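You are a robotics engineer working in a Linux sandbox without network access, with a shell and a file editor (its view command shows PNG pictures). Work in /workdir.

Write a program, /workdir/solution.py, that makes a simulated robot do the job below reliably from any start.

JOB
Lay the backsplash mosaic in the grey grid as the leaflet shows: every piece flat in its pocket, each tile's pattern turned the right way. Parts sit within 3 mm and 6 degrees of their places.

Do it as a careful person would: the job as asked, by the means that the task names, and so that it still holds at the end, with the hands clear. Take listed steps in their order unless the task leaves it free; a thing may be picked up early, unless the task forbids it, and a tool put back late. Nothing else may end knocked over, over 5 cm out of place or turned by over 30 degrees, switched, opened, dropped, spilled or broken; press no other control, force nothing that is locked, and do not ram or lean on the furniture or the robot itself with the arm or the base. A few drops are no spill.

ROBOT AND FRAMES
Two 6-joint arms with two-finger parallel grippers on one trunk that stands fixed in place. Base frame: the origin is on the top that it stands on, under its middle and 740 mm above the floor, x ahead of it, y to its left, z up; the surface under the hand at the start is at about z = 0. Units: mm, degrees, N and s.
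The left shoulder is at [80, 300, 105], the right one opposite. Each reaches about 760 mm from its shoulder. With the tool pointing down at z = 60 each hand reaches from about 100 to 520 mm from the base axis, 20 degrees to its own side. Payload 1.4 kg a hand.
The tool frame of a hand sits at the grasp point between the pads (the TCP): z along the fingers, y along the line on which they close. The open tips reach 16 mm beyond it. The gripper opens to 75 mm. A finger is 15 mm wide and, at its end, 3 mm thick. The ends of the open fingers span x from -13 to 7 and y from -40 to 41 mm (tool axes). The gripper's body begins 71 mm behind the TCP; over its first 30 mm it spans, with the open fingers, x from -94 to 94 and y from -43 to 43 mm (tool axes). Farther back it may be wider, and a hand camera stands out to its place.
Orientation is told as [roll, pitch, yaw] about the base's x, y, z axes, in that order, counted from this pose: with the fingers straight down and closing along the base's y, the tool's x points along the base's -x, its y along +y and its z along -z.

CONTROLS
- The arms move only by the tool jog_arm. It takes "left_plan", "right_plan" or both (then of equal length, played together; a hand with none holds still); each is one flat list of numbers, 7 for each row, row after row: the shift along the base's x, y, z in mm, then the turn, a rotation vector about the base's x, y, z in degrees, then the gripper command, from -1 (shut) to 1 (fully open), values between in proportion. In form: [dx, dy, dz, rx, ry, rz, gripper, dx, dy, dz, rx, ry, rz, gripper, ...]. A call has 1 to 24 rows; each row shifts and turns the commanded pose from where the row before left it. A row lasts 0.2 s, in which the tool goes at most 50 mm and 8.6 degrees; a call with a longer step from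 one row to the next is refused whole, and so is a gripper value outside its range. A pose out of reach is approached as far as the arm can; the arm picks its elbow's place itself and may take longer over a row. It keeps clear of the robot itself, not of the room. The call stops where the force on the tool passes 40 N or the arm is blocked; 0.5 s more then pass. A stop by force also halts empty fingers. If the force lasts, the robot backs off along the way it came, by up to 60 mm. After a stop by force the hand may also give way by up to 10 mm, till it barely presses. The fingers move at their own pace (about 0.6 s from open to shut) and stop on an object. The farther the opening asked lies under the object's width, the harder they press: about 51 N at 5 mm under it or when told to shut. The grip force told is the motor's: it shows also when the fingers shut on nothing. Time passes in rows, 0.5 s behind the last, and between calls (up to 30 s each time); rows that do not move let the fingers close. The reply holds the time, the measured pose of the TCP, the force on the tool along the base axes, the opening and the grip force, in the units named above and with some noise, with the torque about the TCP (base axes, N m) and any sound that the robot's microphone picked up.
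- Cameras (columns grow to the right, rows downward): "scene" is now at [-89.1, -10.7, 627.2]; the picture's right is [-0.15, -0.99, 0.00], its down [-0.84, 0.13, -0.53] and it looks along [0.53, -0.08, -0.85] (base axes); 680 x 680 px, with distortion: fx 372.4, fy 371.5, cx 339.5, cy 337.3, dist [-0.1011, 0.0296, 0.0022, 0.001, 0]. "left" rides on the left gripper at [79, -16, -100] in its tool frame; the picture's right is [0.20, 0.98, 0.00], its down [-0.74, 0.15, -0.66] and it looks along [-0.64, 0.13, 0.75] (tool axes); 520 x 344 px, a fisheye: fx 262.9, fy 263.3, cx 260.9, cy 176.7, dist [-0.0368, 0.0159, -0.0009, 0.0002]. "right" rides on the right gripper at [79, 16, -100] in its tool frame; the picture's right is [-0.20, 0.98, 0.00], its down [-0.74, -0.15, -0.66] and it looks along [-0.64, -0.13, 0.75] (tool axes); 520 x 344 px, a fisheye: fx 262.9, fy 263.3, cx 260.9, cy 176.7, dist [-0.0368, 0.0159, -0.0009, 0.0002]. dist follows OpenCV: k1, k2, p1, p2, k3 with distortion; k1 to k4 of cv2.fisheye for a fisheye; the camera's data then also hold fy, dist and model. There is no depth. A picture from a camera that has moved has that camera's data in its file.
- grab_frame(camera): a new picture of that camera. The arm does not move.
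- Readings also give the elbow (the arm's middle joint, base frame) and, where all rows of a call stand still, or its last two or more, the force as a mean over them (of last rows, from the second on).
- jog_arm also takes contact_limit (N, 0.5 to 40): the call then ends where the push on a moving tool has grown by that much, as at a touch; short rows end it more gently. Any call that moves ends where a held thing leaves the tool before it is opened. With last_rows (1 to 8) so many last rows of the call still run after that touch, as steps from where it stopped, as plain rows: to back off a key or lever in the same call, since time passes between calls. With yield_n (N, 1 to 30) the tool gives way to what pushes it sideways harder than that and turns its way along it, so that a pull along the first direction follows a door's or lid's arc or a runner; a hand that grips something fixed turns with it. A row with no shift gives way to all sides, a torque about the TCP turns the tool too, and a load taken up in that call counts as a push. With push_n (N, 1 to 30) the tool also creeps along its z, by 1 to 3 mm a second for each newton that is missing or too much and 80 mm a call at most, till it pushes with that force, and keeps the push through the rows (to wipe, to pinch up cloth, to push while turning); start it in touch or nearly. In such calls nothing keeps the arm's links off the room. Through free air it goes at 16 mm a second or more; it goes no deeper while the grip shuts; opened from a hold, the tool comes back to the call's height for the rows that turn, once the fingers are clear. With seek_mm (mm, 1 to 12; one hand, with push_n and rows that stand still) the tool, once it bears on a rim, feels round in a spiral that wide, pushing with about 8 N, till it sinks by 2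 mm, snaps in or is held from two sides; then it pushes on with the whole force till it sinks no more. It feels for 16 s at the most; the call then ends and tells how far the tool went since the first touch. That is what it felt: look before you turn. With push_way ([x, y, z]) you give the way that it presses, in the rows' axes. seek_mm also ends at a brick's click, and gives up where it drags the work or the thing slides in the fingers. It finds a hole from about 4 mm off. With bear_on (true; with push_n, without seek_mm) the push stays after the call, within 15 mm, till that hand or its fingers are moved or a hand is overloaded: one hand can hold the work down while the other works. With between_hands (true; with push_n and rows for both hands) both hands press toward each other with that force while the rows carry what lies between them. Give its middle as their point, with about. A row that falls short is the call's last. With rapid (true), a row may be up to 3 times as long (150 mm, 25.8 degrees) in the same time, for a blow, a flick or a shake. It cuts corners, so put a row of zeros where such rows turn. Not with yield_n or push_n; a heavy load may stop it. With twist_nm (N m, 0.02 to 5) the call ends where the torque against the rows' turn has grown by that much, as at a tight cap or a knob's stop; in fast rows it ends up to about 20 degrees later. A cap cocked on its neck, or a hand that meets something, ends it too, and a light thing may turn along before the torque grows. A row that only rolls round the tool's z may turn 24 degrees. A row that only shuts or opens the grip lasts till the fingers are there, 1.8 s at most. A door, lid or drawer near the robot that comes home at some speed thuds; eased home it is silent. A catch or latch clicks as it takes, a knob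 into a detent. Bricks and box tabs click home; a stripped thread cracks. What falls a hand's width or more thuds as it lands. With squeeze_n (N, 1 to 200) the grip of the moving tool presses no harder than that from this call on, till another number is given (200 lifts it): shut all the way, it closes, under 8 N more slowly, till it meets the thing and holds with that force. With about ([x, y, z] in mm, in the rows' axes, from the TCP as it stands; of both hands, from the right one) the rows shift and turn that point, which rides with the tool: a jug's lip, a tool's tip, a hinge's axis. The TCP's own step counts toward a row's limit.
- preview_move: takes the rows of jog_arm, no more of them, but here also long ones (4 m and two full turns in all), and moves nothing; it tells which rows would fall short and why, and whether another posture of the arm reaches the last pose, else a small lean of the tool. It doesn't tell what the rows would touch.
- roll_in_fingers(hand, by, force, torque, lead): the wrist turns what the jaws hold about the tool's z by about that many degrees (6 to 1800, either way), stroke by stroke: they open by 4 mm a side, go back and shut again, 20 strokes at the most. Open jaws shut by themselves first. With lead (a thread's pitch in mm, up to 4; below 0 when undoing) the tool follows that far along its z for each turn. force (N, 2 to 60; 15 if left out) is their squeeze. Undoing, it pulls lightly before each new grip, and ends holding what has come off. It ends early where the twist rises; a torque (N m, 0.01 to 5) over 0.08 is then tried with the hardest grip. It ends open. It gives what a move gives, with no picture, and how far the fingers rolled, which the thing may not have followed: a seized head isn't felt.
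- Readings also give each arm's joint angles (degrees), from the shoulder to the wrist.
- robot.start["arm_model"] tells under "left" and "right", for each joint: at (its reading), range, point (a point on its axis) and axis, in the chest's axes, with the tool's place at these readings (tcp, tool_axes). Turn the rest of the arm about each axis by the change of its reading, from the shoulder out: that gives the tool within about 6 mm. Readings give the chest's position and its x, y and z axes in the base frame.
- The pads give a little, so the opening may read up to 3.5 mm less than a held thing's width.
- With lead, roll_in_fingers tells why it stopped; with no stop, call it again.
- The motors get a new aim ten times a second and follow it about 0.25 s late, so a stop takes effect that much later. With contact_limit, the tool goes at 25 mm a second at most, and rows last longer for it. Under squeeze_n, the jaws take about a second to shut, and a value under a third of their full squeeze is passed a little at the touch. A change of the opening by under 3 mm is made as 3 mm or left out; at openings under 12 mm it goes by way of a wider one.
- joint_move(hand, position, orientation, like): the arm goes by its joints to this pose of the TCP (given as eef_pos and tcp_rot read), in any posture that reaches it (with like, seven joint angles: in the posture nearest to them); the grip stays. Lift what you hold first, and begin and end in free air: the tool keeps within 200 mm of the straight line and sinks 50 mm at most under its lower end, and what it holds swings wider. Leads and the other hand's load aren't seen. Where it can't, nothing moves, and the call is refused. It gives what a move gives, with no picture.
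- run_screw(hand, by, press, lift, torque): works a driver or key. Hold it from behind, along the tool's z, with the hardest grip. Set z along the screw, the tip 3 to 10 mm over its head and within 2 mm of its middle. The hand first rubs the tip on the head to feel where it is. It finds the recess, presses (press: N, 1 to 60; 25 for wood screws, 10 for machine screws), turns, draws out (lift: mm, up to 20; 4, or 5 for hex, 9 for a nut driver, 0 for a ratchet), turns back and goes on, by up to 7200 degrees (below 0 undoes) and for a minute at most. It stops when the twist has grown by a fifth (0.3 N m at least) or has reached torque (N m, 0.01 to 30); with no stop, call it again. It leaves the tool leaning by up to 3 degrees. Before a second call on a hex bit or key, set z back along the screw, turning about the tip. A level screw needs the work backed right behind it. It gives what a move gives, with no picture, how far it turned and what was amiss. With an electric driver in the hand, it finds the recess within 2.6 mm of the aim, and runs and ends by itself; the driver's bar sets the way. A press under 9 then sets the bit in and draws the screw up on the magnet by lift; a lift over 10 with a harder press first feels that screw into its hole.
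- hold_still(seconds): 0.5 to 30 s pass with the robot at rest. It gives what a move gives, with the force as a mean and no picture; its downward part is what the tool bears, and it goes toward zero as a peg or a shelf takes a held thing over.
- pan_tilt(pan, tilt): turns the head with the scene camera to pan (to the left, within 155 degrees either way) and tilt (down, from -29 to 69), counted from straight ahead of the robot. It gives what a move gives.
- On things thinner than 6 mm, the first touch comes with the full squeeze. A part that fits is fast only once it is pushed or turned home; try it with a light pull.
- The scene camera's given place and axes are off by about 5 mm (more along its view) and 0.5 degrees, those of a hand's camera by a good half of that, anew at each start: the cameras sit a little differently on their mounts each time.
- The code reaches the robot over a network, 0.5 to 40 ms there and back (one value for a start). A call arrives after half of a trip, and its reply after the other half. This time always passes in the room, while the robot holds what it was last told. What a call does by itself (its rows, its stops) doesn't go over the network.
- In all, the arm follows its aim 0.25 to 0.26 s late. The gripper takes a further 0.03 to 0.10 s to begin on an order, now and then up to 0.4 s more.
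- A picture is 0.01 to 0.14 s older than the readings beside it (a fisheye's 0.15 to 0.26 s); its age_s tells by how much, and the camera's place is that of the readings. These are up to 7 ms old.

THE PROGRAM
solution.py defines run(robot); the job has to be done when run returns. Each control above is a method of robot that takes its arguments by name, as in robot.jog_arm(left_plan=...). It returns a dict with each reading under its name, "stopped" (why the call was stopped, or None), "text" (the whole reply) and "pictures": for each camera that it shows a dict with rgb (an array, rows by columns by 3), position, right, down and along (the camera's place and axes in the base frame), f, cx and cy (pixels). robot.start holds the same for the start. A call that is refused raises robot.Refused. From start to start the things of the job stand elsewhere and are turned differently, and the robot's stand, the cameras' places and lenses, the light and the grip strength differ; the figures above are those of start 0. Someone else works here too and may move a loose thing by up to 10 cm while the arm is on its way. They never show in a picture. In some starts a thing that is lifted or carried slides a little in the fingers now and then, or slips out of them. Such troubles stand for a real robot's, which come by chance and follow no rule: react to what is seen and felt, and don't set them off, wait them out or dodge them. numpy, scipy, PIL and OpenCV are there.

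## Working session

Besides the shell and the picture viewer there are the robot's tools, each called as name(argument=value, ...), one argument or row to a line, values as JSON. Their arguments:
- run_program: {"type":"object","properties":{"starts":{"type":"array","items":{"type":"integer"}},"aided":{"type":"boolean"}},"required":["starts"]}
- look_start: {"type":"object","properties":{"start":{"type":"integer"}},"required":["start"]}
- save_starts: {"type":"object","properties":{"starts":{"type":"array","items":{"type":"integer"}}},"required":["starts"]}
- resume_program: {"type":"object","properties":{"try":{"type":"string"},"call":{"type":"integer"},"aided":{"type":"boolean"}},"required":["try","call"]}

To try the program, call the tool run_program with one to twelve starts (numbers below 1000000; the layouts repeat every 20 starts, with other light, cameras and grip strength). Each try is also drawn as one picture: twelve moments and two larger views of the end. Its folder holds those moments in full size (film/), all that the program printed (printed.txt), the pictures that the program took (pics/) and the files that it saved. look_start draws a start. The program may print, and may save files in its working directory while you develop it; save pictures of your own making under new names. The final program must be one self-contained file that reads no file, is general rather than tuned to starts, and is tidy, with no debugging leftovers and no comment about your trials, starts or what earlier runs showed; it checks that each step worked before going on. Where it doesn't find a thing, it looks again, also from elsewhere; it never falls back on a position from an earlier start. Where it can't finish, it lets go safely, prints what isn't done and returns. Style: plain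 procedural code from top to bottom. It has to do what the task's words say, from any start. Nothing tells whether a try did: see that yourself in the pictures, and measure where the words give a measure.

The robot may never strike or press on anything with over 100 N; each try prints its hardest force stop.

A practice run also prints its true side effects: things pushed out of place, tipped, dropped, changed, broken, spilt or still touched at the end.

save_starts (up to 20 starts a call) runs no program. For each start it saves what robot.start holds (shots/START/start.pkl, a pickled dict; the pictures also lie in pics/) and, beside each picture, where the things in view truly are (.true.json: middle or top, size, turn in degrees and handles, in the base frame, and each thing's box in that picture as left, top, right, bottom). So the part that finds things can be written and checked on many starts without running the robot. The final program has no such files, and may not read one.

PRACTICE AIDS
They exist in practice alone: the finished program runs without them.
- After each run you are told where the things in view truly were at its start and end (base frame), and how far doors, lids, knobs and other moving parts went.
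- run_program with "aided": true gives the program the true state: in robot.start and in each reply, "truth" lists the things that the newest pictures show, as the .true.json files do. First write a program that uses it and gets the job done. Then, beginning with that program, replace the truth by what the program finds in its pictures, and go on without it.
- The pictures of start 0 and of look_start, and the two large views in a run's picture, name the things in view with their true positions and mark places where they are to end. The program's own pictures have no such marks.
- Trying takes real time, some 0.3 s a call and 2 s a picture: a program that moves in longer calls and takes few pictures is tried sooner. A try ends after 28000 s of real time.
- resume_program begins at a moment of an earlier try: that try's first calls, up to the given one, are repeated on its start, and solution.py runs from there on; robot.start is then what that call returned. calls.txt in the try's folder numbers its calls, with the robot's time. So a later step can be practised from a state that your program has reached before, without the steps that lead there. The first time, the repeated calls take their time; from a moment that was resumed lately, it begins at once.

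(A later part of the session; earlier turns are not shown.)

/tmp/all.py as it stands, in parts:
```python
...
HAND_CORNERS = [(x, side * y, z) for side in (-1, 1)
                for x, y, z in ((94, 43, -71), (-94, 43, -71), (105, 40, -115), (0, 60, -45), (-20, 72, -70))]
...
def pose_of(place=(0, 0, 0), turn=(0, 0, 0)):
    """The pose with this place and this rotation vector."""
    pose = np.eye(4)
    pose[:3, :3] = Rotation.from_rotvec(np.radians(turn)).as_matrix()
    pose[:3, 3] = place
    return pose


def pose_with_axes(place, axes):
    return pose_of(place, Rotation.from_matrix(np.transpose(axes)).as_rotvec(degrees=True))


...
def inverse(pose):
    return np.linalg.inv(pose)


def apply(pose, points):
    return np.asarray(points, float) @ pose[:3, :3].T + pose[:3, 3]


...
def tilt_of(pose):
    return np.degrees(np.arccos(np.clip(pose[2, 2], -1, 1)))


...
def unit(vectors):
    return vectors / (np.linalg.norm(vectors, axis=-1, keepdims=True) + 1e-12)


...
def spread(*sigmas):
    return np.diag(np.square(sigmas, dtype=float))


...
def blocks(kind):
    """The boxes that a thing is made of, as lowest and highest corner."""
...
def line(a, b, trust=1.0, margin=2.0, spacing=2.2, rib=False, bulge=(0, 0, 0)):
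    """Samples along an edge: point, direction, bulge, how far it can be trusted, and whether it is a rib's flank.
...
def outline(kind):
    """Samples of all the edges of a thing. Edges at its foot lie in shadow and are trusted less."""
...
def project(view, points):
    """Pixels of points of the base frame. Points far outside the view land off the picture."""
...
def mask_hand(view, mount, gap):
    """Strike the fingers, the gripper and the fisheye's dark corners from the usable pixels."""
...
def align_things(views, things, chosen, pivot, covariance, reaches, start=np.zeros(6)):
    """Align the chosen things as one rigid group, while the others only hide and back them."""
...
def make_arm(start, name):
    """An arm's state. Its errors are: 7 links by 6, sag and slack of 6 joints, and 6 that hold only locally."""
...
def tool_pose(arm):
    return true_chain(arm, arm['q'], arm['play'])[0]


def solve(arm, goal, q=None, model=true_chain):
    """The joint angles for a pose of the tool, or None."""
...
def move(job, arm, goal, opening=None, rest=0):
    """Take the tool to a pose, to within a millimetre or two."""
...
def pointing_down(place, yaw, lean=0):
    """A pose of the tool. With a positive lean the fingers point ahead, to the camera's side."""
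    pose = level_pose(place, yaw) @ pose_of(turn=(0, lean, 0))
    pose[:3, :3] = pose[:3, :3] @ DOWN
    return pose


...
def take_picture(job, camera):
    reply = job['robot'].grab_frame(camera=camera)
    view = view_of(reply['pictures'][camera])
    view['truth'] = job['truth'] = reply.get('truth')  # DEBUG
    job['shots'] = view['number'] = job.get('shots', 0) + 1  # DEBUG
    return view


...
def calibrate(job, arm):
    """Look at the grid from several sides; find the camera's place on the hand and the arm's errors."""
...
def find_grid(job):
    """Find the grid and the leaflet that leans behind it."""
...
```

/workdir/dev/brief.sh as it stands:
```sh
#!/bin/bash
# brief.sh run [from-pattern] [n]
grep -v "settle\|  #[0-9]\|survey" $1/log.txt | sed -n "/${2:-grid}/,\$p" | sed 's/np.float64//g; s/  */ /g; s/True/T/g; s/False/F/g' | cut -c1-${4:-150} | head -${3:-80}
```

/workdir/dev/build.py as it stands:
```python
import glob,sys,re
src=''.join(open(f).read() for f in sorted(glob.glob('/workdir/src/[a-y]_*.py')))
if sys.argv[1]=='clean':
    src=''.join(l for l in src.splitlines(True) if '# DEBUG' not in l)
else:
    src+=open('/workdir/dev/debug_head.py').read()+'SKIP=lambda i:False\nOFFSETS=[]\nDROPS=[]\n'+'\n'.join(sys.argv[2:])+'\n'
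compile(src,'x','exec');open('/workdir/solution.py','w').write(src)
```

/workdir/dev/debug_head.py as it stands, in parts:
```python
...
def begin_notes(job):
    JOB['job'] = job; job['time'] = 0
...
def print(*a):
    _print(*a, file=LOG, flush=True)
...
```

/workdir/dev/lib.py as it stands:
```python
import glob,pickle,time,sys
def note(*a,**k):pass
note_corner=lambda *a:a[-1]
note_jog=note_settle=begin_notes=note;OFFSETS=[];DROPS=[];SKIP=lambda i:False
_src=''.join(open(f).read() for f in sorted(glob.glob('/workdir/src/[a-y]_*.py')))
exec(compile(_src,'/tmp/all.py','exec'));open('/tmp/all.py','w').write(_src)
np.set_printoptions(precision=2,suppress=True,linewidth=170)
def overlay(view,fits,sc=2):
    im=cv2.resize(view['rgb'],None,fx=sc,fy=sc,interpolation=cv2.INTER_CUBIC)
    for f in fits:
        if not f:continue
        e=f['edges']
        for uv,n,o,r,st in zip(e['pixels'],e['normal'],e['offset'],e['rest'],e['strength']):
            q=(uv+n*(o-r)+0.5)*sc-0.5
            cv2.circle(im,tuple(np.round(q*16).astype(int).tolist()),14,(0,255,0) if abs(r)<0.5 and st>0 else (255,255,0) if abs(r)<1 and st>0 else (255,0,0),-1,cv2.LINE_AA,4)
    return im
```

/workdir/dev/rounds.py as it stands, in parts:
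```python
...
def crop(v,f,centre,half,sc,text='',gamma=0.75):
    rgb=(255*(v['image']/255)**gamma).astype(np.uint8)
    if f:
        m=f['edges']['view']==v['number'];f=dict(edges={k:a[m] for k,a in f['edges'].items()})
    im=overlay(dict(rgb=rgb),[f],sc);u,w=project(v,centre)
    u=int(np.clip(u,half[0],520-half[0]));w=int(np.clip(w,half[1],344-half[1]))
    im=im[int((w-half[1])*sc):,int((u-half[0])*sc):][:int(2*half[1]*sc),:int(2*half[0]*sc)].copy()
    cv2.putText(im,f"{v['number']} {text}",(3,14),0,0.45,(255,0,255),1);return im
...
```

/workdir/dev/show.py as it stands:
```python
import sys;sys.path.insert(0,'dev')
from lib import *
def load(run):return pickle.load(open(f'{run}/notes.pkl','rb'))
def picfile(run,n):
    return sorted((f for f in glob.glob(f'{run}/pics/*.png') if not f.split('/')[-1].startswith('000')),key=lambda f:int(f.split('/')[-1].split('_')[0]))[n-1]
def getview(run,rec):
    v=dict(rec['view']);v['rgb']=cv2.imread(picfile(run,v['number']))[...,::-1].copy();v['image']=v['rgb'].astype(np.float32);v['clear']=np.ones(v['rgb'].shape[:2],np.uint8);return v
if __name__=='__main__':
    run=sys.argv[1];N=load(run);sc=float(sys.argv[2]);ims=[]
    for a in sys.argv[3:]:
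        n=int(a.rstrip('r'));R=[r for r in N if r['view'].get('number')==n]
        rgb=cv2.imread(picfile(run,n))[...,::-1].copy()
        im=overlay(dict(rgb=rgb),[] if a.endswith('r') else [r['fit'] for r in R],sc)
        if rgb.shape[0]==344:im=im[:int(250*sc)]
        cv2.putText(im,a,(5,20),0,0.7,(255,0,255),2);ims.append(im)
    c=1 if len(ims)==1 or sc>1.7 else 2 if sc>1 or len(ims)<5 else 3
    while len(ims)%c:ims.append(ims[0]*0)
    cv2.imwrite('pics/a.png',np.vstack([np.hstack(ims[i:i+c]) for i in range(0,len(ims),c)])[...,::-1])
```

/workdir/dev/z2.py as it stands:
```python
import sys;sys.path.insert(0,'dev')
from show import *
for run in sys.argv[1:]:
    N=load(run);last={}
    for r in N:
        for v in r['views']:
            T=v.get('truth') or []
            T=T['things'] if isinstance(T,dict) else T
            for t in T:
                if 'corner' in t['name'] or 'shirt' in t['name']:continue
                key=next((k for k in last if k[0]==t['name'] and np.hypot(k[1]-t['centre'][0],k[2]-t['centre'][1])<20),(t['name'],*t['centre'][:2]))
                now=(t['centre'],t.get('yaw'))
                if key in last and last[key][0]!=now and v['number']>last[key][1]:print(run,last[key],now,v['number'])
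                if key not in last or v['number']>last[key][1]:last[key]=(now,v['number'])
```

```bash
cd /workdir; for s in 10 0 3; do echo == $s; bash dev/brief.sh runs/017_start$s "calibrated right" 160 165 | grep -v "Not done\|verify\|SEAT\|servo\|hand " | grep -A1 "toppled\|relay\|NO PLAN\|(-88, -114)\|STOP\|PUT\|FALL" | grep -v "^--" | head -24; done; OMP_NUM_THREADS=1 python3 dev/z2.py runs/017_start*
```

```text
== 10
 examine toppled 1.09 [ 0.46 -2.13 -3.27 0.02 -0.09 77.18] [529.79 92.57 15.73] 0.1 [32, 33, 34, 35] [F, F, F, T]
 TRUTH corner tile [531.0, 96.0, 8.0] -88.0 90 [0.0, 16.0]
corner piece at (-88, -114) ('left', -30, 0, 56.4) relay [530. 93.] t 597.0 # 73
 close 1.13 [-2.77 -0.48 0.13 0.12 -0.57 1.89] [527.01 92.1 15.86] 0.6
corner piece at (-88, -114) ('left', -30, 180, 31.2) [527. 100.] t 665.8 # 78
 close 0.98 [ 0.35 -1.58 0.2 0.27 -0.02 0.52] [527.41 98.37 18.32] 0.3
== 0
 examine toppled 1.42 [ 3.17 -2.11 -1.8 0.03 -0.02 6.89] [ 477.07 -350.05 17.2 ] 0.0 [22, 23, 24, 25, 26] [T, F, F, F, T]
 TRUTH corner tile [468.0, -355.0, 8.0] 81.0 90 [0.0, 16.0]
corner piece at (-88, -114) ('right', -30, 0, 28.2) relay [ 477. -350.] t 527.2 # 64
 close 1.49 [-1.51 0.02 -0.11 0.32 0.32 1.2 ] [ 475.56 -350.02 17.09] 0.5
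corner piece at (-88, -114) ('right', -14, 180, 17.6) [ 478. -358.] t 597.5 # 70
 close 1.25 [ 1.19 0.63 -0.1 0.04 0.27 -0.69] [ 478.78 -356.97 18.57] 0.2
== 3
 examine toppled 1.27 [ 3.24 -2.36 -2.6 -0.05 0.02 88.91] [ 468.34 -380.43 16.4 ] 0.0 [29, 30, 31, 32, 33] [F, T, F, F, F]
 TRUTH corner tile [469.0, -377.0, 8.0] 104.0 90 [0.0, 16.0]
NO PLAN corner piece at (-88, -114)
 examine toppled 1.25 [ 0.38 0.68 -0.01 0.06 0.04 -0.78] [ 468.73 -379.75 16.39] 0.0 [67, 68, 69, 70, 71] [F, T, F, F, F]
 TRUTH corner tile [469.0, -377.0, 8.0] 104.0 90 [0.0, 16.0]
NO PLAN corner piece at (-88, -114)
 examine toppled 1.38 [-0.09 0.04 -0.08 -0.01 0.02 0.88] [ 468.63 -379.7 16.31] 0.0 [72, 73, 74, 75, 76] [T, F, F, F, T]
 TRUTH corner tile [469.0, -377.0, 8.0] 104.0 90 [0.0, 16.0]
NO PLAN corner piece at (-88, -114)
 examine toppled 1.33 [ 0.1 0.04 -0.2 -0.03 -0.03 -0.22] [ 468.73 -379.66 16.11] 0.0 [77, 78, 79, 80, 81] [F, F, F, T, T]
 TRUTH corner tile [469.0, -377.0, 8.0] 104.0 90 [0.0, 16.0]
NO PLAN corner piece at (-88, -114)
 examine toppled 1.39 [ 0.13 -0.11 -0.09 0.02 -0.01 -0.08] [ 468.86 -379.77 16.02] 0.0 [82, 83, 84, 85, 86] [T, T, F, F, F]
 TRUTH corner tile [469.0, -377.0, 8.0] 104.0 90 [0.0, 16.0]
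NO PLAN corner piece at (-88, -114)
 examine toppled 1.34 [-0.23 -0.05 0.21 0.02 -0.02 0.44] [ 468.63 -379.82 16.23] 0.0 [87, 88, 89, 90, 91] [T, F, F, F, T]
 TRUTH corner tile [469.0, -377.0, 8.0] 104.0 90 [0.0, 16.0]
NO PLAN corner piece at (-88, -114)
 examine toppled 1.34 [ 0.24 0.09 -0.11 -0.02 0.03 -1.08] [ 468.87 -379.73 16.12] 0.0 [98, 99, 100, 101, 102] [F, F, F, T, T]
 TRUTH corner tile [469.0, -377.0, 8.0] 104.0 90 [0.0, 16.0]
NO PLAN corner piece at (-88, -114)
 examine toppled 1.3 [ 0.03 0.03 -0.21 -0.04 -0.01 1.92] [ 468.89 -379.7 15.91] 0.0 [103, 104, 105, 106, 107] [T, T, F, F, F]
 TRUTH corner tile [469.0, -377.0, 8.0] 104.0 90 [0.0, 16.0]
NO PLAN corner piece at (-88, -114)
runs/017_start10 (([606.0, -139.0, 133.0], -90.0), 26) ([610.0, -141.0, 133.0], -90.0) 27
runs/017_start10 (([610.0, -141.0, 133.0], -90.0), 74) ([612.0, -143.0, 133.0], -90.0) 84
runs/017_start17 (([611.0, -132.0, 133.0], -90.0), 24) ([612.0, -131.0, 133.0], -90.0) 26
runs/017_start3 (([555.0, -142.0, 133.0], -90.0), 28) ([559.0, -143.0, 133.0], -89.0) 33
runs/017_start3 (([559.0, -143.0, 133.0], -89.0), 37) ([563.0, -142.0, 133.0], -89.0) 49
```

```bash
cd /workdir; python3 - <<'E'
import pickle,numpy as np
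N=pickle.load(open('runs/017_start0/notes.pkl','rb'))
seen=set()
for r in N:
    for v in r['views']:
        if 64<=v['number']<=84 and v['number'] not in seen:
            seen.add(v['number']);T=v['truth'];T=T['things'] if isinstance(T,dict) else T
            print(v['number'],len(T),[(t['name'][:7],t['centre'],t.get('tilt')) for t in T if 'tile' not in t['name'] and 'strip' not in t['name'] or 'corner' in t['name']])
E
for a in "017_start10 26 27" "017_start17 24 26" "017_start3 28 33"; do OMP_NUM_THREADS=1 python3 dev/z4.py runs/$a; echo; done | cut -c1-200
```

```text
64 16 [('corner ', [197.0, 49.0, 26.0], 0)]
65 16 [('corner ', [197.0, 49.0, 26.0], 0), ('corner ', [373.0, 49.0, 26.0], 0), ('corner ', [373.0, -179.0, 26.0], 0), ('corner ', [468.0, -355.0, 8.0], 90)]
66 16 [('corner ', [197.0, 49.0, 26.0], 0)]
67 16 [('corner ', [197.0, 49.0, 26.0], 0)]
68 16 [('corner ', [197.0, 49.0, 26.0], 0), ('corner ', [373.0, 49.0, 26.0], 0), ('corner ', [373.0, -179.0, 26.0], 0)]
69 16 [('corner ', [197.0, 49.0, 26.0], 0), ('corner ', [373.0, 49.0, 26.0], 0), ('corner ', [373.0, -179.0, 26.0], 0), ('corner ', [468.0, -363.0, 10.0], 180)]
70 16 [('corner ', [197.0, 49.0, 26.0], 0), ('corner ', [373.0, 49.0, 26.0], 0), ('corner ', [373.0, -179.0, 26.0], 0), ('corner ', [468.0, -363.0, 10.0], 180)]
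71 16 [('corner ', [197.0, 49.0, 26.0], 0), ('corner ', [373.0, 49.0, 26.0], 0)]
72 16 [('corner ', [197.0, 49.0, 26.0], 0), ('corner ', [373.0, 49.0, 26.0], 0), ('corner ', [373.0, -179.0, 26.0], 0), ('corner ', [198.0, -179.0, 58.0], 179), ('setting', [285.0, -65.0, 17.0], 0)]
73 16 [('corner ', [197.0, 49.0, 26.0], 0), ('corner ', [373.0, 49.0, 26.0], 0), ('corner ', [373.0, -179.0, 26.0], 0), ('corner ', [196.0, -180.0, 46.0], 179), ('setting', [285.0, -65.0, 17.0], 0)]
74 16 [('corner ', [197.0, 49.0, 26.0], 0), ('corner ', [373.0, 49.0, 26.0], 0), ('corner ', [373.0, -179.0, 26.0], 0), ('corner ', [197.0, -180.0, 31.0], 180), ('setting', [285.0, -65.0, 17.0], 0)]
75 16 [('corner ', [197.0, 49.0, 26.0], 0), ('corner ', [373.0, 49.0, 26.0], 0)]
76 16 []
77 16 [('corner ', [197.0, 49.0, 26.0], 0), ('corner ', [373.0, 49.0, 26.0], 0), ('corner ', [373.0, -179.0, 26.0], 0)]
78 16 [('corner ', [197.0, 49.0, 26.0], 0), ('corner ', [373.0, 49.0, 26.0], 0), ('corner ', [373.0, -179.0, 26.0], 0)]
81 16 []
82 16 [('corner ', [197.0, 49.0, 26.0], 0), ('corner ', [373.0, 49.0, 26.0], 0)]
83 16 [('corner ', [197.0, 49.0, 26.0], 0)]
84 16 [('corner ', [197.0, 49.0, 26.0], 0)]
r [26] None [  50.   42.   70.   55.  119. -112.] [2.1, 2.1, 0.4] 24 minz 68 maxi -24
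      ( 438   14  68 y 114 l-28 i-26) ( 446   14  68 y 125 l-14 i-26) ( 459   15  68 y 145 l  9 i-37) ( 470   14  68 y 159 l 26 i-39) ( 473   14  68 y 163 l 31 i-39)
r [] None [  9.  43.  61.  82.  97. -35.] [3.4, -0.9, 0.9] 24 minz 65 maxi -16
      ( 474    6  65 y 159 l 29 i-34) ( 481  -43  65 y 141 l 25 i-20) ( 471 -122  65 y 111 l 19 i-20) ( 469 -218  65 y  74 l 11 i-20) ( 452 -285  66 y  46 l  6 i-16)
r [27] None [ -5.  40.  65.  76.  93. -14.] [2.5, -0.5, -0.1] 12 minz 66 maxi -16
      ( 450 -295  66 y  41 l  5 i-16) ( 450 -322  66 y  29 l  3 i-16) ( 454 -341  67 y  19 l  1 i-16) ( 449 -357  67 y  12 l -1 i-24) ( 449 -357  67 y  12 l -1 i-24)

r [24, 24] None [ -3.  41.  62.  74.  91. -13.] [2.4, 0.2, 0.3] 15 minz 67 maxi -14
      ( 468 -329  67 y -35 l -0 i-16) ( 466 -329  67 y -20 l -0 i-16) ( 469 -329  67 y -10 l -0 i-16) ( 470 -328  67 y   5 l -0 i-17) ( 470 -328  67 y  12 l -0 i-14) ( 470 -328  67 y  12 l -0 i-14)
r [25] None [  1.  35.  72.  71.  91. -59.] [2.9, -0.6, 0.5] 15 minz 67 maxi -15
      ( 470 -327  67 y  12 l -1 i-15) ( 467 -328  67 y  23 l -1 i-16) ( 468 -328  67 y  37 l -0 i-16) ( 471 -328  67 y  50 l -0 i-20) ( 470 -328  67 y  62 l -0 i-27) ( 470 -328  67 y  62 l -0 i-27)
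r [26] None [   1.   26.   85.   66.   91. -109.] [0.9, 0.3, -0.7] 14 minz 66 maxi -26
      ( 470 -329  66 y  65 l -0 i-27) ( 470 -329  67 y  80 l -0 i-26) ( 470 -329  67 y  90 l -0 i-26) ( 470 -329  67 y 105 l  0 i-26) ( 470 -329  67 y 112 l  0 i-27) ( 470 -329  67 y 112 l  0 i-27)

l [28, 28] None [27. 34. 74. 69. 90. 77.] [2.2, -2.1, 0.7] 14 minz 65 maxi -15
      ( 414   71  65 y   4 l -0 i-17) ( 410   72  66 y  19 l -0 i-15) ( 410   72  66 y  29 l -0 i-15) ( 415   73  67 y  44 l -0 i-21) ( 415   73  67 y  51 l -0 i-26) ( 415   73  67 y  51 l -0 i-26)
l [] None [27. 34. 66. 77. 90. 77.] [-3.2, 1.7, 0.0] 3 minz 76 maxi -29
      ( 411   73  76 y  50 l  0 i-29) ( 411   73  91 y  50 l  0 i-36) ( 411   73 101 y  50 l  0 i-38) ( 411   73 101 y  50 l  0 i-38)
l [] None [-35.  21.  77.  72.  97.  43.] [1.1, 0.4, -0.4] 24 minz 102 maxi -32
      ( 421   86 102 y  50 l  0 i-38) ( 449  198 110 y  57 l -2 i-63) ( 449  325 119 y  65 l -5 i-66) ( 417  422 126 y  71 l -7 i-96) ( 367  498 133 y  77 l -9 i-142)
l [] None [-104.   -1.   93.   63.   94.    4.] [-0.1, 1.6, 0.8] 24 minz 134 maxi -153
      ( 355  512 134 y  78 l-10 i-153) ( 272  577 143 y  85 l-12 i-230) ( 183  612 150 y  92 l-14 i-310) (  51  616 162 y 102 l-18 i-412) ( -21  594 169 y 108 l-20 i-444)
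l [] None [-108.   -3.   93.   63.   93.    1.] [0.5, 0.5, -0.2] 2 minz 170 maxi -453
      ( -32  588 170 y 108 l-20 i-453) ( -42  583 171 y 109 l-20 i-461) ( -42  583 171 y 109 l-20 i-461)
r [] None [-55.  14.  90.  70.  85. -55.] [-1.7, 2.1, -0.8] 24 minz 112 maxi -218
      ( -37 -587 164 y-107 l-19 i-460) (   7 -605 155 y -88 l-17 i-425) (  77 -619 141 y -60 l-15 i-359) ( 178 -611 122 y -22 l-11 i-267) ( 233 -593 112 y  -1 l -9 i-218)
r [] None [  -4.   21.   94.   65.   91. -106.] [-1.9, 0.8, -0.7] 24 minz 64 maxi -16
      ( 242 -589 111 y   2 l -9 i-210) ( 328 -531  93 y  39 l -5 i-126) ( 388 -460  78 y  70 l -2 i-69) ( 418 -403  68 y  92 l -0 i-30) ( 427 -379  64 y 100 l  0 i-16)
r [29, 29] None [  -4.   21.   94.   65.   91. -106.] [-2.2, 1.0, 0.3] 1 minz 64 maxi -16
      ( 427 -379  64 y 100 l  0 i-16) ( 427 -379  64 y 100 l  0 i-16)
r [] None [-11.  39.  71.  85.  92.  -6.] [-0.4, 0.3, -0.1] 24 minz 62 maxi -14
      ( 422 -377  62 y  99 l -1 i-19) ( 421 -377  62 y  82 l  2 i-19) ( 417 -377  63 y  58 l  6 i-14) ( 387 -377  63 y  24 l 11 i-15) ( 381 -377  63 y  -9 l 16 i-15)
r [] None [-29.  29.  93.  64.  63.  78.] [-1.8, 0.7, 0.0] 24 minz 63 maxi -15
      ( 377 -377  63 y -16 l 17 i-15) ( 387 -378  63 y -54 l 22 i-34) ( 423 -378  63 y -83 l 27 i-18) ( 423 -378  63 y-103 l 29 i-19) ( 435 -379  63 y-111 l 30 i-21)
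r [30] None [-27.  35.  83.  66.  62.  81.] [-2.2, 1.0, 0.1] 6 minz 63 maxi -14
      ( 443 -379  63 y-111 l 30 i-21) ( 451 -379  63 y-111 l 30 i-21) ( 459 -379  63 y-111 l 30 i-19) ( 467 -379  63 y-111 l 30 i-14) ( 467 -379  63 y-111 l 30 i-14) ( 467 -379  63 y-111 l 30 i-14) ( 
r [31, 31] None [-15.  30.  80.  70.  92.  42.] [0.9, 0.1, 0.4] 23 minz 63 maxi -20
      ( 456 -382  63 y-110 l 29 i-23) ( 421 -382  63 y-108 l 28 i-23) ( 420 -381  64 y -94 l 19 i-22) ( 423 -380  66 y -72 l  7 i-20) ( 425 -379  67 y -60 l -1 i-20) ( 425 -379  67 y -60 l -1 i-20)
r [32, 32] None [-10.  19.  95.  51.  92.  -3.] [2.3, -0.4, -0.1] 15 minz 67 maxi -19
      ( 426 -377  67 y -57 l -1 i-20) ( 426 -377  67 y -48 l -4 i-23) ( 426 -377  67 y -32 l -9 i-19) ( 426 -377  67 y -18 l-13 i-28) ( 426 -377  67 y -10 l-15 i-36) ( 426 -377  67 y -10 l-15 i-36)
r [33, 33] None [-14.  21.  94.  46.  68. -53.] [-3.1, 0.3, 0.4] 19 minz 64 maxi -21
      ( 426 -379  64 y  -9 l-15 i-34) ( 439 -379  64 y   8 l-20 i-35) ( 432 -378  65 y  30 l-27 i-42) ( 432 -378  65 y  39 l-29 i-37) ( 464 -378  65 y  39 l-29 i-21) ( 464 -378  65 y  39 l-29 i-21)
```

```bash
cd /workdir; python3 - <<'E'
import pickle,numpy as np
for run in ('016_start3','017_start10','016_start0'):
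    N=pickle.load(open(f'runs/{run}/notes.pkl','rb'));S=set()
    for r in N:
        for v in r['views']:
            T=v['truth'];T=T['things'] if isinstance(T,dict) else T
            for t in T:
                if 'corner' in t['name'] and t.get('tilt',0)>5:S.add((round(t['centre'][0],-1),round(t['centre'][1],-1),round(t['tilt'],-1)))
                if t['centre'][2]>120 and 'corner' not in t['name']:L=t
    print(run,sorted(S));print(L, [x['pose'][:3,3] for x in N[-1]['things'][:2]])
E
ls runs/017_start10/film; python3 -c "
from PIL import Image
im=Image.open('/workdir/start0/pics/000_scene.png');print(im.size);im.crop((0,130,680,560)).resize((1360,860),Image.LANCZOS).save('/workdir/pics/a.png')"
```

```text
016_start3 [(200.0, -230.0, 180), (420.0, -230.0, 180), (470.0, -380.0, 90)]
{'name': 'tile leaflet', 'centre': [564.0, -146.0, 133.0], 'size': [420.0, 193.0, 265.0], 'yaw': -87.0, 'tilt': 0, 'foot_top_z': [0.0, 265.0]} [array([ 283.46903205, -118.28005881,   16.        ]), array([ 536.2624667 , -143.50869654,  129.93095232])]
017_start10 [(250.0, -230.0, 180), (530.0, 100.0, 90)]
{'name': 'tile leaflet', 'centre': [612.0, -143.0, 133.0], 'size': [420.0, 193.0, 265.0], 'yaw': -90.0, 'tilt': 0, 'foot_top_z': [0.0, 265.0]} [array([ 331.72381243, -116.96164202,   16.        ]), array([ 585.2717713 , -144.9112531 ,  129.92701763])]
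016_start0 [(200.0, -180.0, 180), (420.0, -190.0, 180), (500.0, -440.0, 90)]
{'name': 'tile leaflet', 'centre': [577.0, -103.0, 133.0], 'size': [420.0, 193.0, 265.0], 'yaw': -89.0, 'tilt': 0, 'foot_top_z': [0.0, 265.0]} [array([291.68001886, -60.71510452,  16.        ]), array([554.09152076, -94.39269321, 129.93452298])]
00_0s.png
01_20s.png
02_75s.png
03_104s.png
04_132s.png
05_206s.png
06_263s.png
07_387s.png
08_478s.png
09_572s.png
10_807s.png
11_890s.png
(680, 680)
```

View /workdir/pics/a.png

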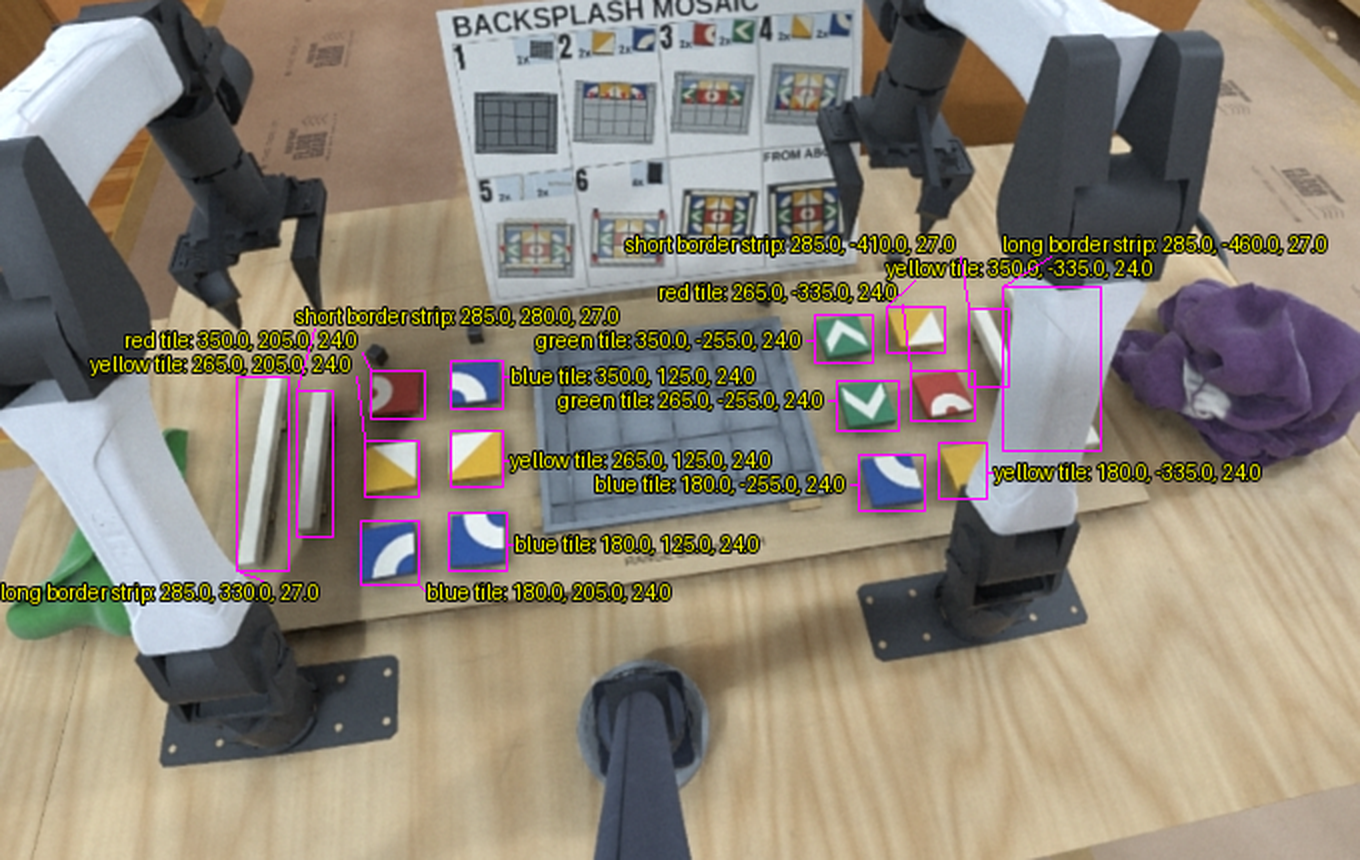

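```bash
cd /workdir; cat > dev/z7.py <<'E'
import sys;sys.path.insert(0,'dev')
from show import *
import lib
for run,nmax in (('runs/017_start10',26),('runs/017_start17',24),('runs/017_start3',28),('runs/017_start0',40)):
    N=load(run);g=[r for r in N if r['tag']=='grid' and r['view']['number']<=nmax and r['fit'] and r['fit']['share']>0.8 and r['fit']['count']>300]
    V={}
    for r in g:
        v=getview(run,r);mask_hand(v,r['arm']['mount'],75);v['pose']=inverse(r['fit']['motion'])@r['view']['pose'];V[v['number']]=v
    h=[r for r in N if r['tag']=='head'][0];v=getview(run,h);v['pose']=inverse(h['fit']['motion'])@h['view']['pose']
    views=list(V.values())+[v];L=g[0]['things'][1]['pose'];G=g[0]['things'][0]['pose']
    for size in ((150,211),(148.5,210),(152,211)):
        lib.LEAFLET=size;blocks.cache_clear();outline.cache_clear()
        fit=align_things(views,[dict(kind='leaflet',pose=L)],[0],L[:3,3],spread(8,8,8,1,3,2),(14,8,5,3,2,2))
        P=fit['motion']@L
        print(run,len(views),size,round(fit['share'],2),fit['count'],'tilt %.1f'%tilt_of(P),'foot',apply(inverse(G)@P,(-size[0],0,0)),'was',apply(inverse(G)@L,(-150,0,0)),'normal offsets',apply(inverse(L)@P,[(-150,0,0),(0,0,0),(150,0,0),(0,200,0),(0,-200,0)])[:,2])
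E
OMP_NUM_THREADS=1 python3 dev/z7.py; OMP_NUM_THREADS=1 python3 dev/y2.py 2>&1 | head -3; cat dev/y2.py
```

```text
runs/017_start10 13 (150, 211) 0.9 637 tilt 59.7 foot [174.34 -24.97 -11.03] was [178.8  -25.11 -15.98] normal offsets [6.34 5.47 4.59 6.87 4.06]
runs/017_start10 13 (148.5, 210) 0.83 589 tilt 59.8 foot [173.28 -24.54 -10.22] was [178.8  -25.11 -15.98] normal offsets [7.67 7.16 6.65 7.87 6.45]
runs/017_start10 13 (152, 211) 0.83 590 tilt 59.6 foot [174.3  -24.94 -11.02] was [178.8  -25.11 -15.98] normal offsets [6.37 5.35 4.33 6.65 4.05]
runs/017_start17 12 (150, 211) 0.93 588 tilt 59.4 foot [180.61 -17.47 -11.63] was [184.14 -17.8  -15.96] normal offsets [5.22 3.8  2.38 4.94 2.67]
runs/017_start17 12 (148.5, 210) 0.84 535 tilt 59.8 foot [179.7  -17.09 -10.78] was [184.14 -17.8  -15.96] normal offsets [6.45 5.89 5.33 6.54 5.24]
runs/017_start17 12 (152, 211) 0.85 544 tilt 59.4 foot [180.61 -17.43 -11.71] was [184.14 -17.8  -15.96] normal offsets [5.17 3.66 2.15 4.84 2.48]
runs/017_start3 10 (150, 211) 0.89 478 tilt 59.1 foot [174.06 -25.69 -11.2 ] was [177.69 -26.28 -15.97] normal offsets [5.52 3.05 0.58 4.47 1.64]
runs/017_start3 10 (148.5, 210) 0.84 452 tilt 59.4 foot [172.85 -25.28 -10.16] was [177.69 -26.28 -15.97] normal offsets [7.11 5.63 4.16 6.65 4.61]
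runs/017_start3 10 (152, 211) 0.79 427 tilt 59.1 foot [174.13 -25.68 -11.27] was [177.69 -26.28 -15.97] normal offsets [5.4  3.02 0.63 4.63 1.4 ]
runs/017_start0 14 (150, 211) 0.87 595 tilt 59.8 foot [183.46 -34.83 -11.38] was [187.21 -35.16 -15.99] normal offsets [5.56 4.89 4.23 6.17 3.61]
runs/017_start0 14 (148.5, 210) 0.79 539 tilt 60.1 foot [182.49 -34.37 -10.64] was [187.21 -35.16 -15.99] normal offsets [6.77 7.01 7.25 7.6  6.42]
runs/017_start0 14 (152, 211) 0.8 546 tilt 59.8 foot [183.48 -34.85 -11.45] was [187.21 -35.16 -15.99] normal offsets [5.5  4.81 4.12 6.24 3.38]
Traceback (most recent call last):
  File "/workdir/dev/y2.py", line 4, in <module>
    run=sys.argv[1];half=int(sys.argv[2]);sc=float(sys.argv[3]);N=load(run);ims=[]
# crops of in-hand / any cube fit notes: run half scale numbers...
import sys;sys.path.insert(0,'dev')
from rounds import *
run=sys.argv[1];half=int(sys.argv[2]);sc=float(sys.argv[3]);N=load(run);ims=[]
for a in sys.argv[4:]:
    n=int(a.rstrip('r'));R=[r for r in N if r['tag'] in('corner','toppled','round') and any(v['number']==n for v in r['views'])]
    if not R: continue
    r=R[-1];v=[v for v in r['views'] if v['number']==n][0];v=dict(v);v['rgb']=cv2.imread(files(run)[n-1])[...,::-1].copy();v['image']=v['rgb'].astype(np.float32)
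    ims.append(crop(v,None if a.endswith('r') else r['fit'],r['start'][:3,3]-(0,0,6),(half,half),sc,'',0.7))
sheet(ims,int(1500/(2*half*sc)))
```

```bash
cd /workdir; cat > dev/data4.py <<'E'
def run(robot):
    job = dict(robot=robot, arms=[make_arm(robot.start, name) for name in ('left', 'right')], things=[], doubts=[], spots=[])
    begin_notes(job)
    find_grid(job)
    arm = job['arms'][1]
    arm['ready'] = calibrate(job, arm)
    pan, tilt = robot.start['head pan, tilt']
    robot.pan_tilt(pan=-15, tilt=45)
    out = []
    for yaw, roll, gap in ((90, 35, 75), (90, 35, 16), (0, 0, 75), (0, 0, 16), (45, 0, 75), (90, 0, 75)):
        pose = pose_of((270, -100, 200), (0, -roll if yaw == 90 else 35, 0)) @ pointing_down((0, 0, 0), yaw, 0)
        if yaw == 90: pose = pose_of((300, -100, 200), (0, -roll, 0)) @ pointing_down((0, 0, 0), yaw, 0)
        if yaw != 90: pose = pointing_down((300, -100, 200), yaw, -35)
        ok = move(job, arm, pose, gap, 5)
        view = take_picture(job, 'scene')
        fit = align_things([view], job['things'], [0], view['pose'][:3, 3], spread(6, 6, 6, 0.6, 0.6, 0.6), (8, 5, 3, 2))
        if fit and fit['share'] > 0.6: view['pose'] = inverse(fit['motion']) @ view['pose']
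        out.append((view, tool_pose(arm), gap, ok))
    pickle.dump(out, open('hand.pkl', 'wb'))
E
python3 dev/build.py debug "$(cat dev/data4.py)"
```

```text
(no output)
```

run_program(
  starts=[0],
)

```text
start 0: the program ran to its end; ended at 79 s after 36 calls; force stops 0; side effects: none; picture: runs/018_start0/film.png
truly, at the start (base frame, mm): blue tile middle [180.0, 125.0, 24.0], turned -93.0 degrees; yellow tile middle [180.0, -335.0, 24.0], turned -178.0 degrees; yellow tile middle [265.0, 205.0, 24.0], turned -89.0 degrees; blue tile middle [180.0, -255.0, 24.0], turned -92.0 degrees; green tile middle [350.0, -255.0, 24.0], turned -87.0 degrees; red tile middle [265.0, -335.0, 24.0], turned 93.0 degrees; red tile middle [350.0, 205.0, 24.0], turned -2.0 degrees; green tile middle [265.0, -255.0, 24.0], turned 89.0 degrees; blue tile middle [180.0, 205.0, 24.0], turned -177.0 degrees; yellow tile middle [265.0, 125.0, 24.0], turned -1.0 degrees; yellow tile middle [350.0, -335.0, 24.0], turned 179.0 degrees; blue tile middle [350.0, 125.0, 24.0], turned 88.0 degrees; long border strip middle [285.0, 330.0, 27.0], turned 0.0 degrees; short border strip middle [285.0, 280.0, 27.0], turned 0.0 degrees; long border strip middle [285.0, -460.0, 27.0], turned 0.0 degrees; short border strip middle [285.0, -410.0, 27.0], turned 0.0 degrees
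truly, at the end (base frame, mm): blue tile middle [180.0, 125.0, 24.0], turned -93.0 degrees; yellow tile middle [180.0, -335.0, 24.0], turned -178.0 degrees; yellow tile middle [265.0, 205.0, 24.0], turned -89.0 degrees; blue tile middle [180.0, -255.0, 24.0], turned -92.0 degrees; green tile middle [350.0, -255.0, 24.0], turned -87.0 degrees; red tile middle [265.0, -335.0, 24.0], turned 93.0 degrees; red tile middle [350.0, 205.0, 24.0], turned -2.0 degrees; green tile middle [265.0, -255.0, 24.0], turned 89.0 degrees; blue tile middle [180.0, 205.0, 24.0], turned -177.0 degrees; yellow tile middle [265.0, 125.0, 24.0], turned -1.0 degrees; yellow tile middle [350.0, -335.0, 24.0], turned 179.0 degrees; blue tile middle [350.0, 125.0, 24.0], turned 88.0 degrees; long border strip middle [285.0, 330.0, 27.0], turned 0.0 degrees; short border strip middle [285.0, 280.0, 27.0], turned 0.0 degrees; long border strip middle [285.0, -460.0, 27.0], turned 0.0 degrees; corner tile middle [417.0, 125.0, 22.0], turned -90.0 degrees
```

```bash
cd /workdir; cp runs/018_start0/hand.pkl keep/; cat > dev/z8.py <<'E'
import sys;sys.path.insert(0,'dev')
from lib import *
out=pickle.load(open('keep/hand.pkl','rb'));ims=[];sc=2.2
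for v,T,gap,ok in out:
    c=project(v,apply(T,(0,0,-70)));x0,y0=int(c[0])-110,max(0,int(c[1])-100)
    im=cv2.resize(np.clip(255*(v['rgb'][y0:y0+200,x0:x0+220]/255.)**0.6,0,255).astype(np.uint8),None,fx=sc,fy=sc,interpolation=cv2.INTER_CUBIC)
    def P(p):return tuple(((project(v,apply(T,p))-(x0,y0)+0.5)*sc-0.5).round().astype(int).tolist())
    for z in (-71,-101):
        C=[(94,43,z),(-94,43,z),(-94,-43,z),(94,-43,z)]
        for i in range(4):cv2.line(im,P(C[i-1]),P(C[i]),(0,255,0) if z==-71 else (255,255,0),1,cv2.LINE_AA)
    for p in HAND_CORNERS[2:5]+HAND_CORNERS[7:]:cv2.circle(im,P(p),3,(255,0,255),-1)
    for s in(-1,1):cv2.circle(im,P((0,s*gap/2,16)),3,(255,0,0),-1)
    ims.append(im)
cv2.imwrite('pics/a.png',np.vstack([np.hstack(ims[:3]),np.hstack(ims[3:])])[...,::-1]);print([o[3] for o in out])
E
OMP_NUM_THREADS=1 python3 dev/z8.py
```

```text
[np.True_, np.True_, np.True_, np.True_, np.True_, np.True_]
```

View /workdir/pics/a.png

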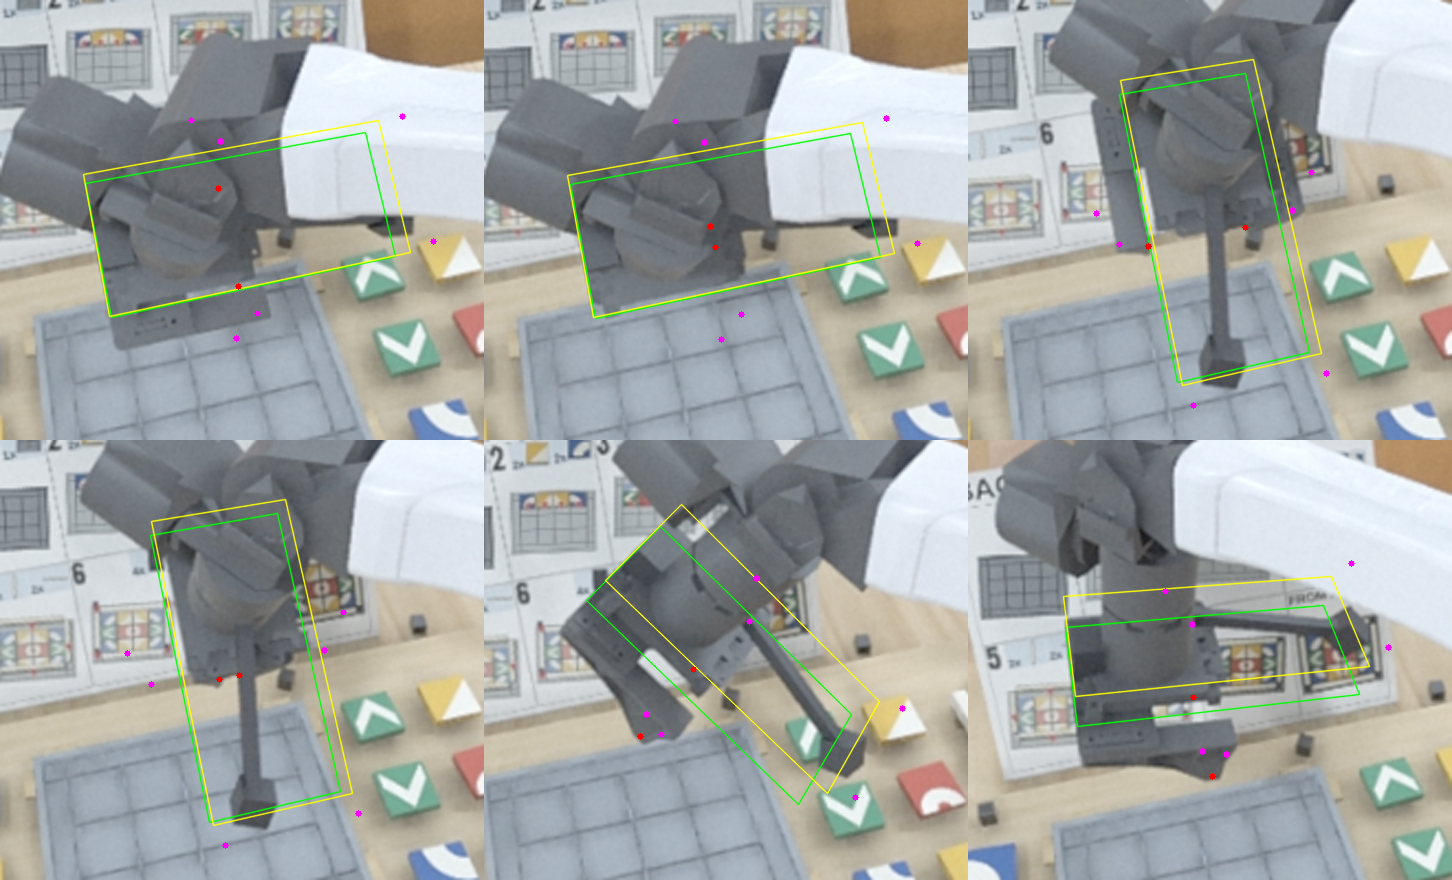

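```bash
cd /workdir; cat > dev/z8.py <<'E'
import sys;sys.path.insert(0,'dev')
from lib import *
out=pickle.load(open('keep/hand.pkl','rb'));ims=[];sc=4
for v,T,gap,ok in [out[i] for i in (0,2,4,5)]:
    c=project(v,apply(T,(-30,0,-50)));x0,y0=int(c[0])-85,max(0,int(c[1])-50)
    im=cv2.resize(np.clip(255*(v['rgb'][y0:y0+115,x0:x0+170]/255.)**0.6,0,255).astype(np.uint8),None,fx=sc,fy=sc,interpolation=cv2.INTER_CUBIC)
    def P(p):return tuple(((project(v,apply(T,p))-(x0,y0)+0.5)*sc-0.5).round().astype(int).tolist())
    for s in (-1,1):
      for z in (-55,-71):
        C=[(7,s*(gap/2+8),z),(-94,s*(gap/2+8),z),(-94,s*(gap/2+31),z),(7,s*(gap/2+31),z)]
        for i in range(4):cv2.line(im,P(C[i-1]),P(C[i]),(0,255,0) if z==-55 else (255,255,0),1,cv2.LINE_AA)
      cv2.circle(im,P((0,s*gap/2,16)),3,(255,0,0),-1)
      cv2.line(im,P((-7,s*gap/2,16)),P((-48,s*gap/2,-40)),(255,0,255),1,cv2.LINE_AA)
    ims.append(im)
cv2.imwrite('pics/a.png',np.vstack([np.hstack(ims[:2]),np.hstack(ims[2:])])[...,::-1])
E
OMP_NUM_THREADS=1 python3 dev/z8.py
```

```text
(no output)
```

View /workdir/pics/a.png

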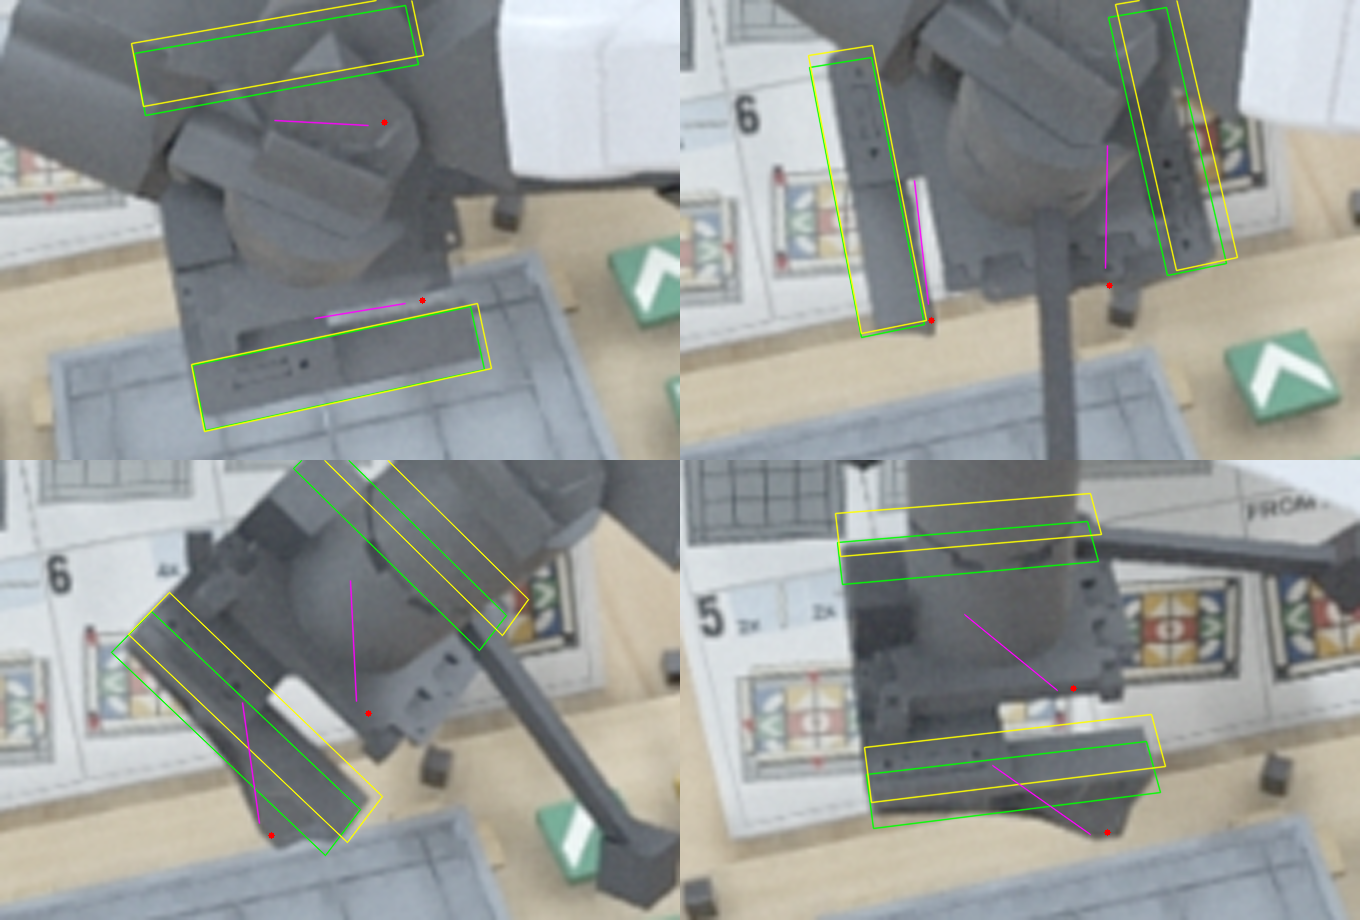

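```bash
cd /workdir; python3 - <<'E'
s=open('dev/data4.py').read()
a=s.index("    for yaw, roll");b=s.index("        ok = move")
s=s[:a]+'''    for place, gap in (((300, -150, 200), 75), ((300, -150, 200), 16), ((250, -50, 220), 16)):
        y = unit(np.array([-89, -11, 627.]) - place); best = []
        for sign in (1, -1):
            for a in range(0, 360, 15):
                z0 = unit(np.cross(y, (0, 0, 1.))); z = Rotation.from_rotvec(y * np.radians(a)).apply(z0)
                pose = pose_with_axes(place, [np.cross(sign * y, z), sign * y, z])
                q = solve(arm, pose)
                if q is not None and z[2] < 0.1: best.append((np.minimum(q - arm['limits'][:, 0], arm['limits'][:, 1] - q).min(), a, sign, pose))
        pose = max(best, key=lambda b: b[0])[3]
'''+s[b:]
open('dev/data4.py','w').write(s)
E
python3 dev/build.py debug "$(cat dev/data4.py)"
```

```text
(no output)
```

run_program(
  starts=[0],
)

```text
start 0: the program ran to its end; ended at 63 s after 29 calls; force stops 0; side effects: none; picture: runs/019_start0/film.png
truly, at the start (base frame, mm): blue tile middle [180.0, 125.0, 24.0], turned -93.0 degrees; yellow tile middle [180.0, -335.0, 24.0], turned -178.0 degrees; yellow tile middle [265.0, 205.0, 24.0], turned -89.0 degrees; blue tile middle [180.0, -255.0, 24.0], turned -92.0 degrees; green tile middle [350.0, -255.0, 24.0], turned -87.0 degrees; red tile middle [265.0, -335.0, 24.0], turned 93.0 degrees; red tile middle [350.0, 205.0, 24.0], turned -2.0 degrees; green tile middle [265.0, -255.0, 24.0], turned 89.0 degrees; blue tile middle [180.0, 205.0, 24.0], turned -177.0 degrees; yellow tile middle [265.0, 125.0, 24.0], turned -1.0 degrees; yellow tile middle [350.0, -335.0, 24.0], turned 179.0 degrees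; blue tile middle [350.0, 125.0, 24.0], turned 88.0 degrees; long border strip middle [285.0, 330.0, 27.0], turned 0.0 degrees; short border strip middle [285.0, 280.0, 27.0], turned 0.0 degrees; long border strip middle [285.0, -460.0, 27.0], turned 0.0 degrees; short border strip middle [285.0, -410.0, 27.0], turned 0.0 degrees
truly, at the end (base frame, mm): blue tile middle [180.0, 125.0, 24.0], turned -93.0 degrees; yellow tile middle [180.0, -335.0, 24.0], turned -178.0 degrees; yellow tile middle [265.0, 205.0, 24.0], turned -89.0 degrees; blue tile middle [180.0, -255.0, 24.0], turned -92.0 degrees; green tile middle [350.0, -255.0, 24.0], turned -87.0 degrees; red tile middle [265.0, -335.0, 24.0], turned 93.0 degrees; red tile middle [350.0, 205.0, 24.0], turned -2.0 degrees; green tile middle [265.0, -255.0, 24.0], turned 89.0 degrees; blue tile middle [180.0, 205.0, 24.0], turned -177.0 degrees; yellow tile middle [265.0, 125.0, 24.0], turned -1.0 degrees; blue tile middle [350.0, 125.0, 24.0], turned 88.0 degrees; long border strip middle [285.0, 330.0, 27.0], turned 0.0 degrees; short border strip middle [285.0, 280.0, 27.0], turned 0.0 degrees; long border strip middle [285.0, -460.0, 27.0], turned 0.0 degrees; short border strip middle [285.0, -410.0, 27.0], turned 0.0 degrees; corner tile middle [417.0, 125.0, 22.0], turned -90.0 degrees
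```

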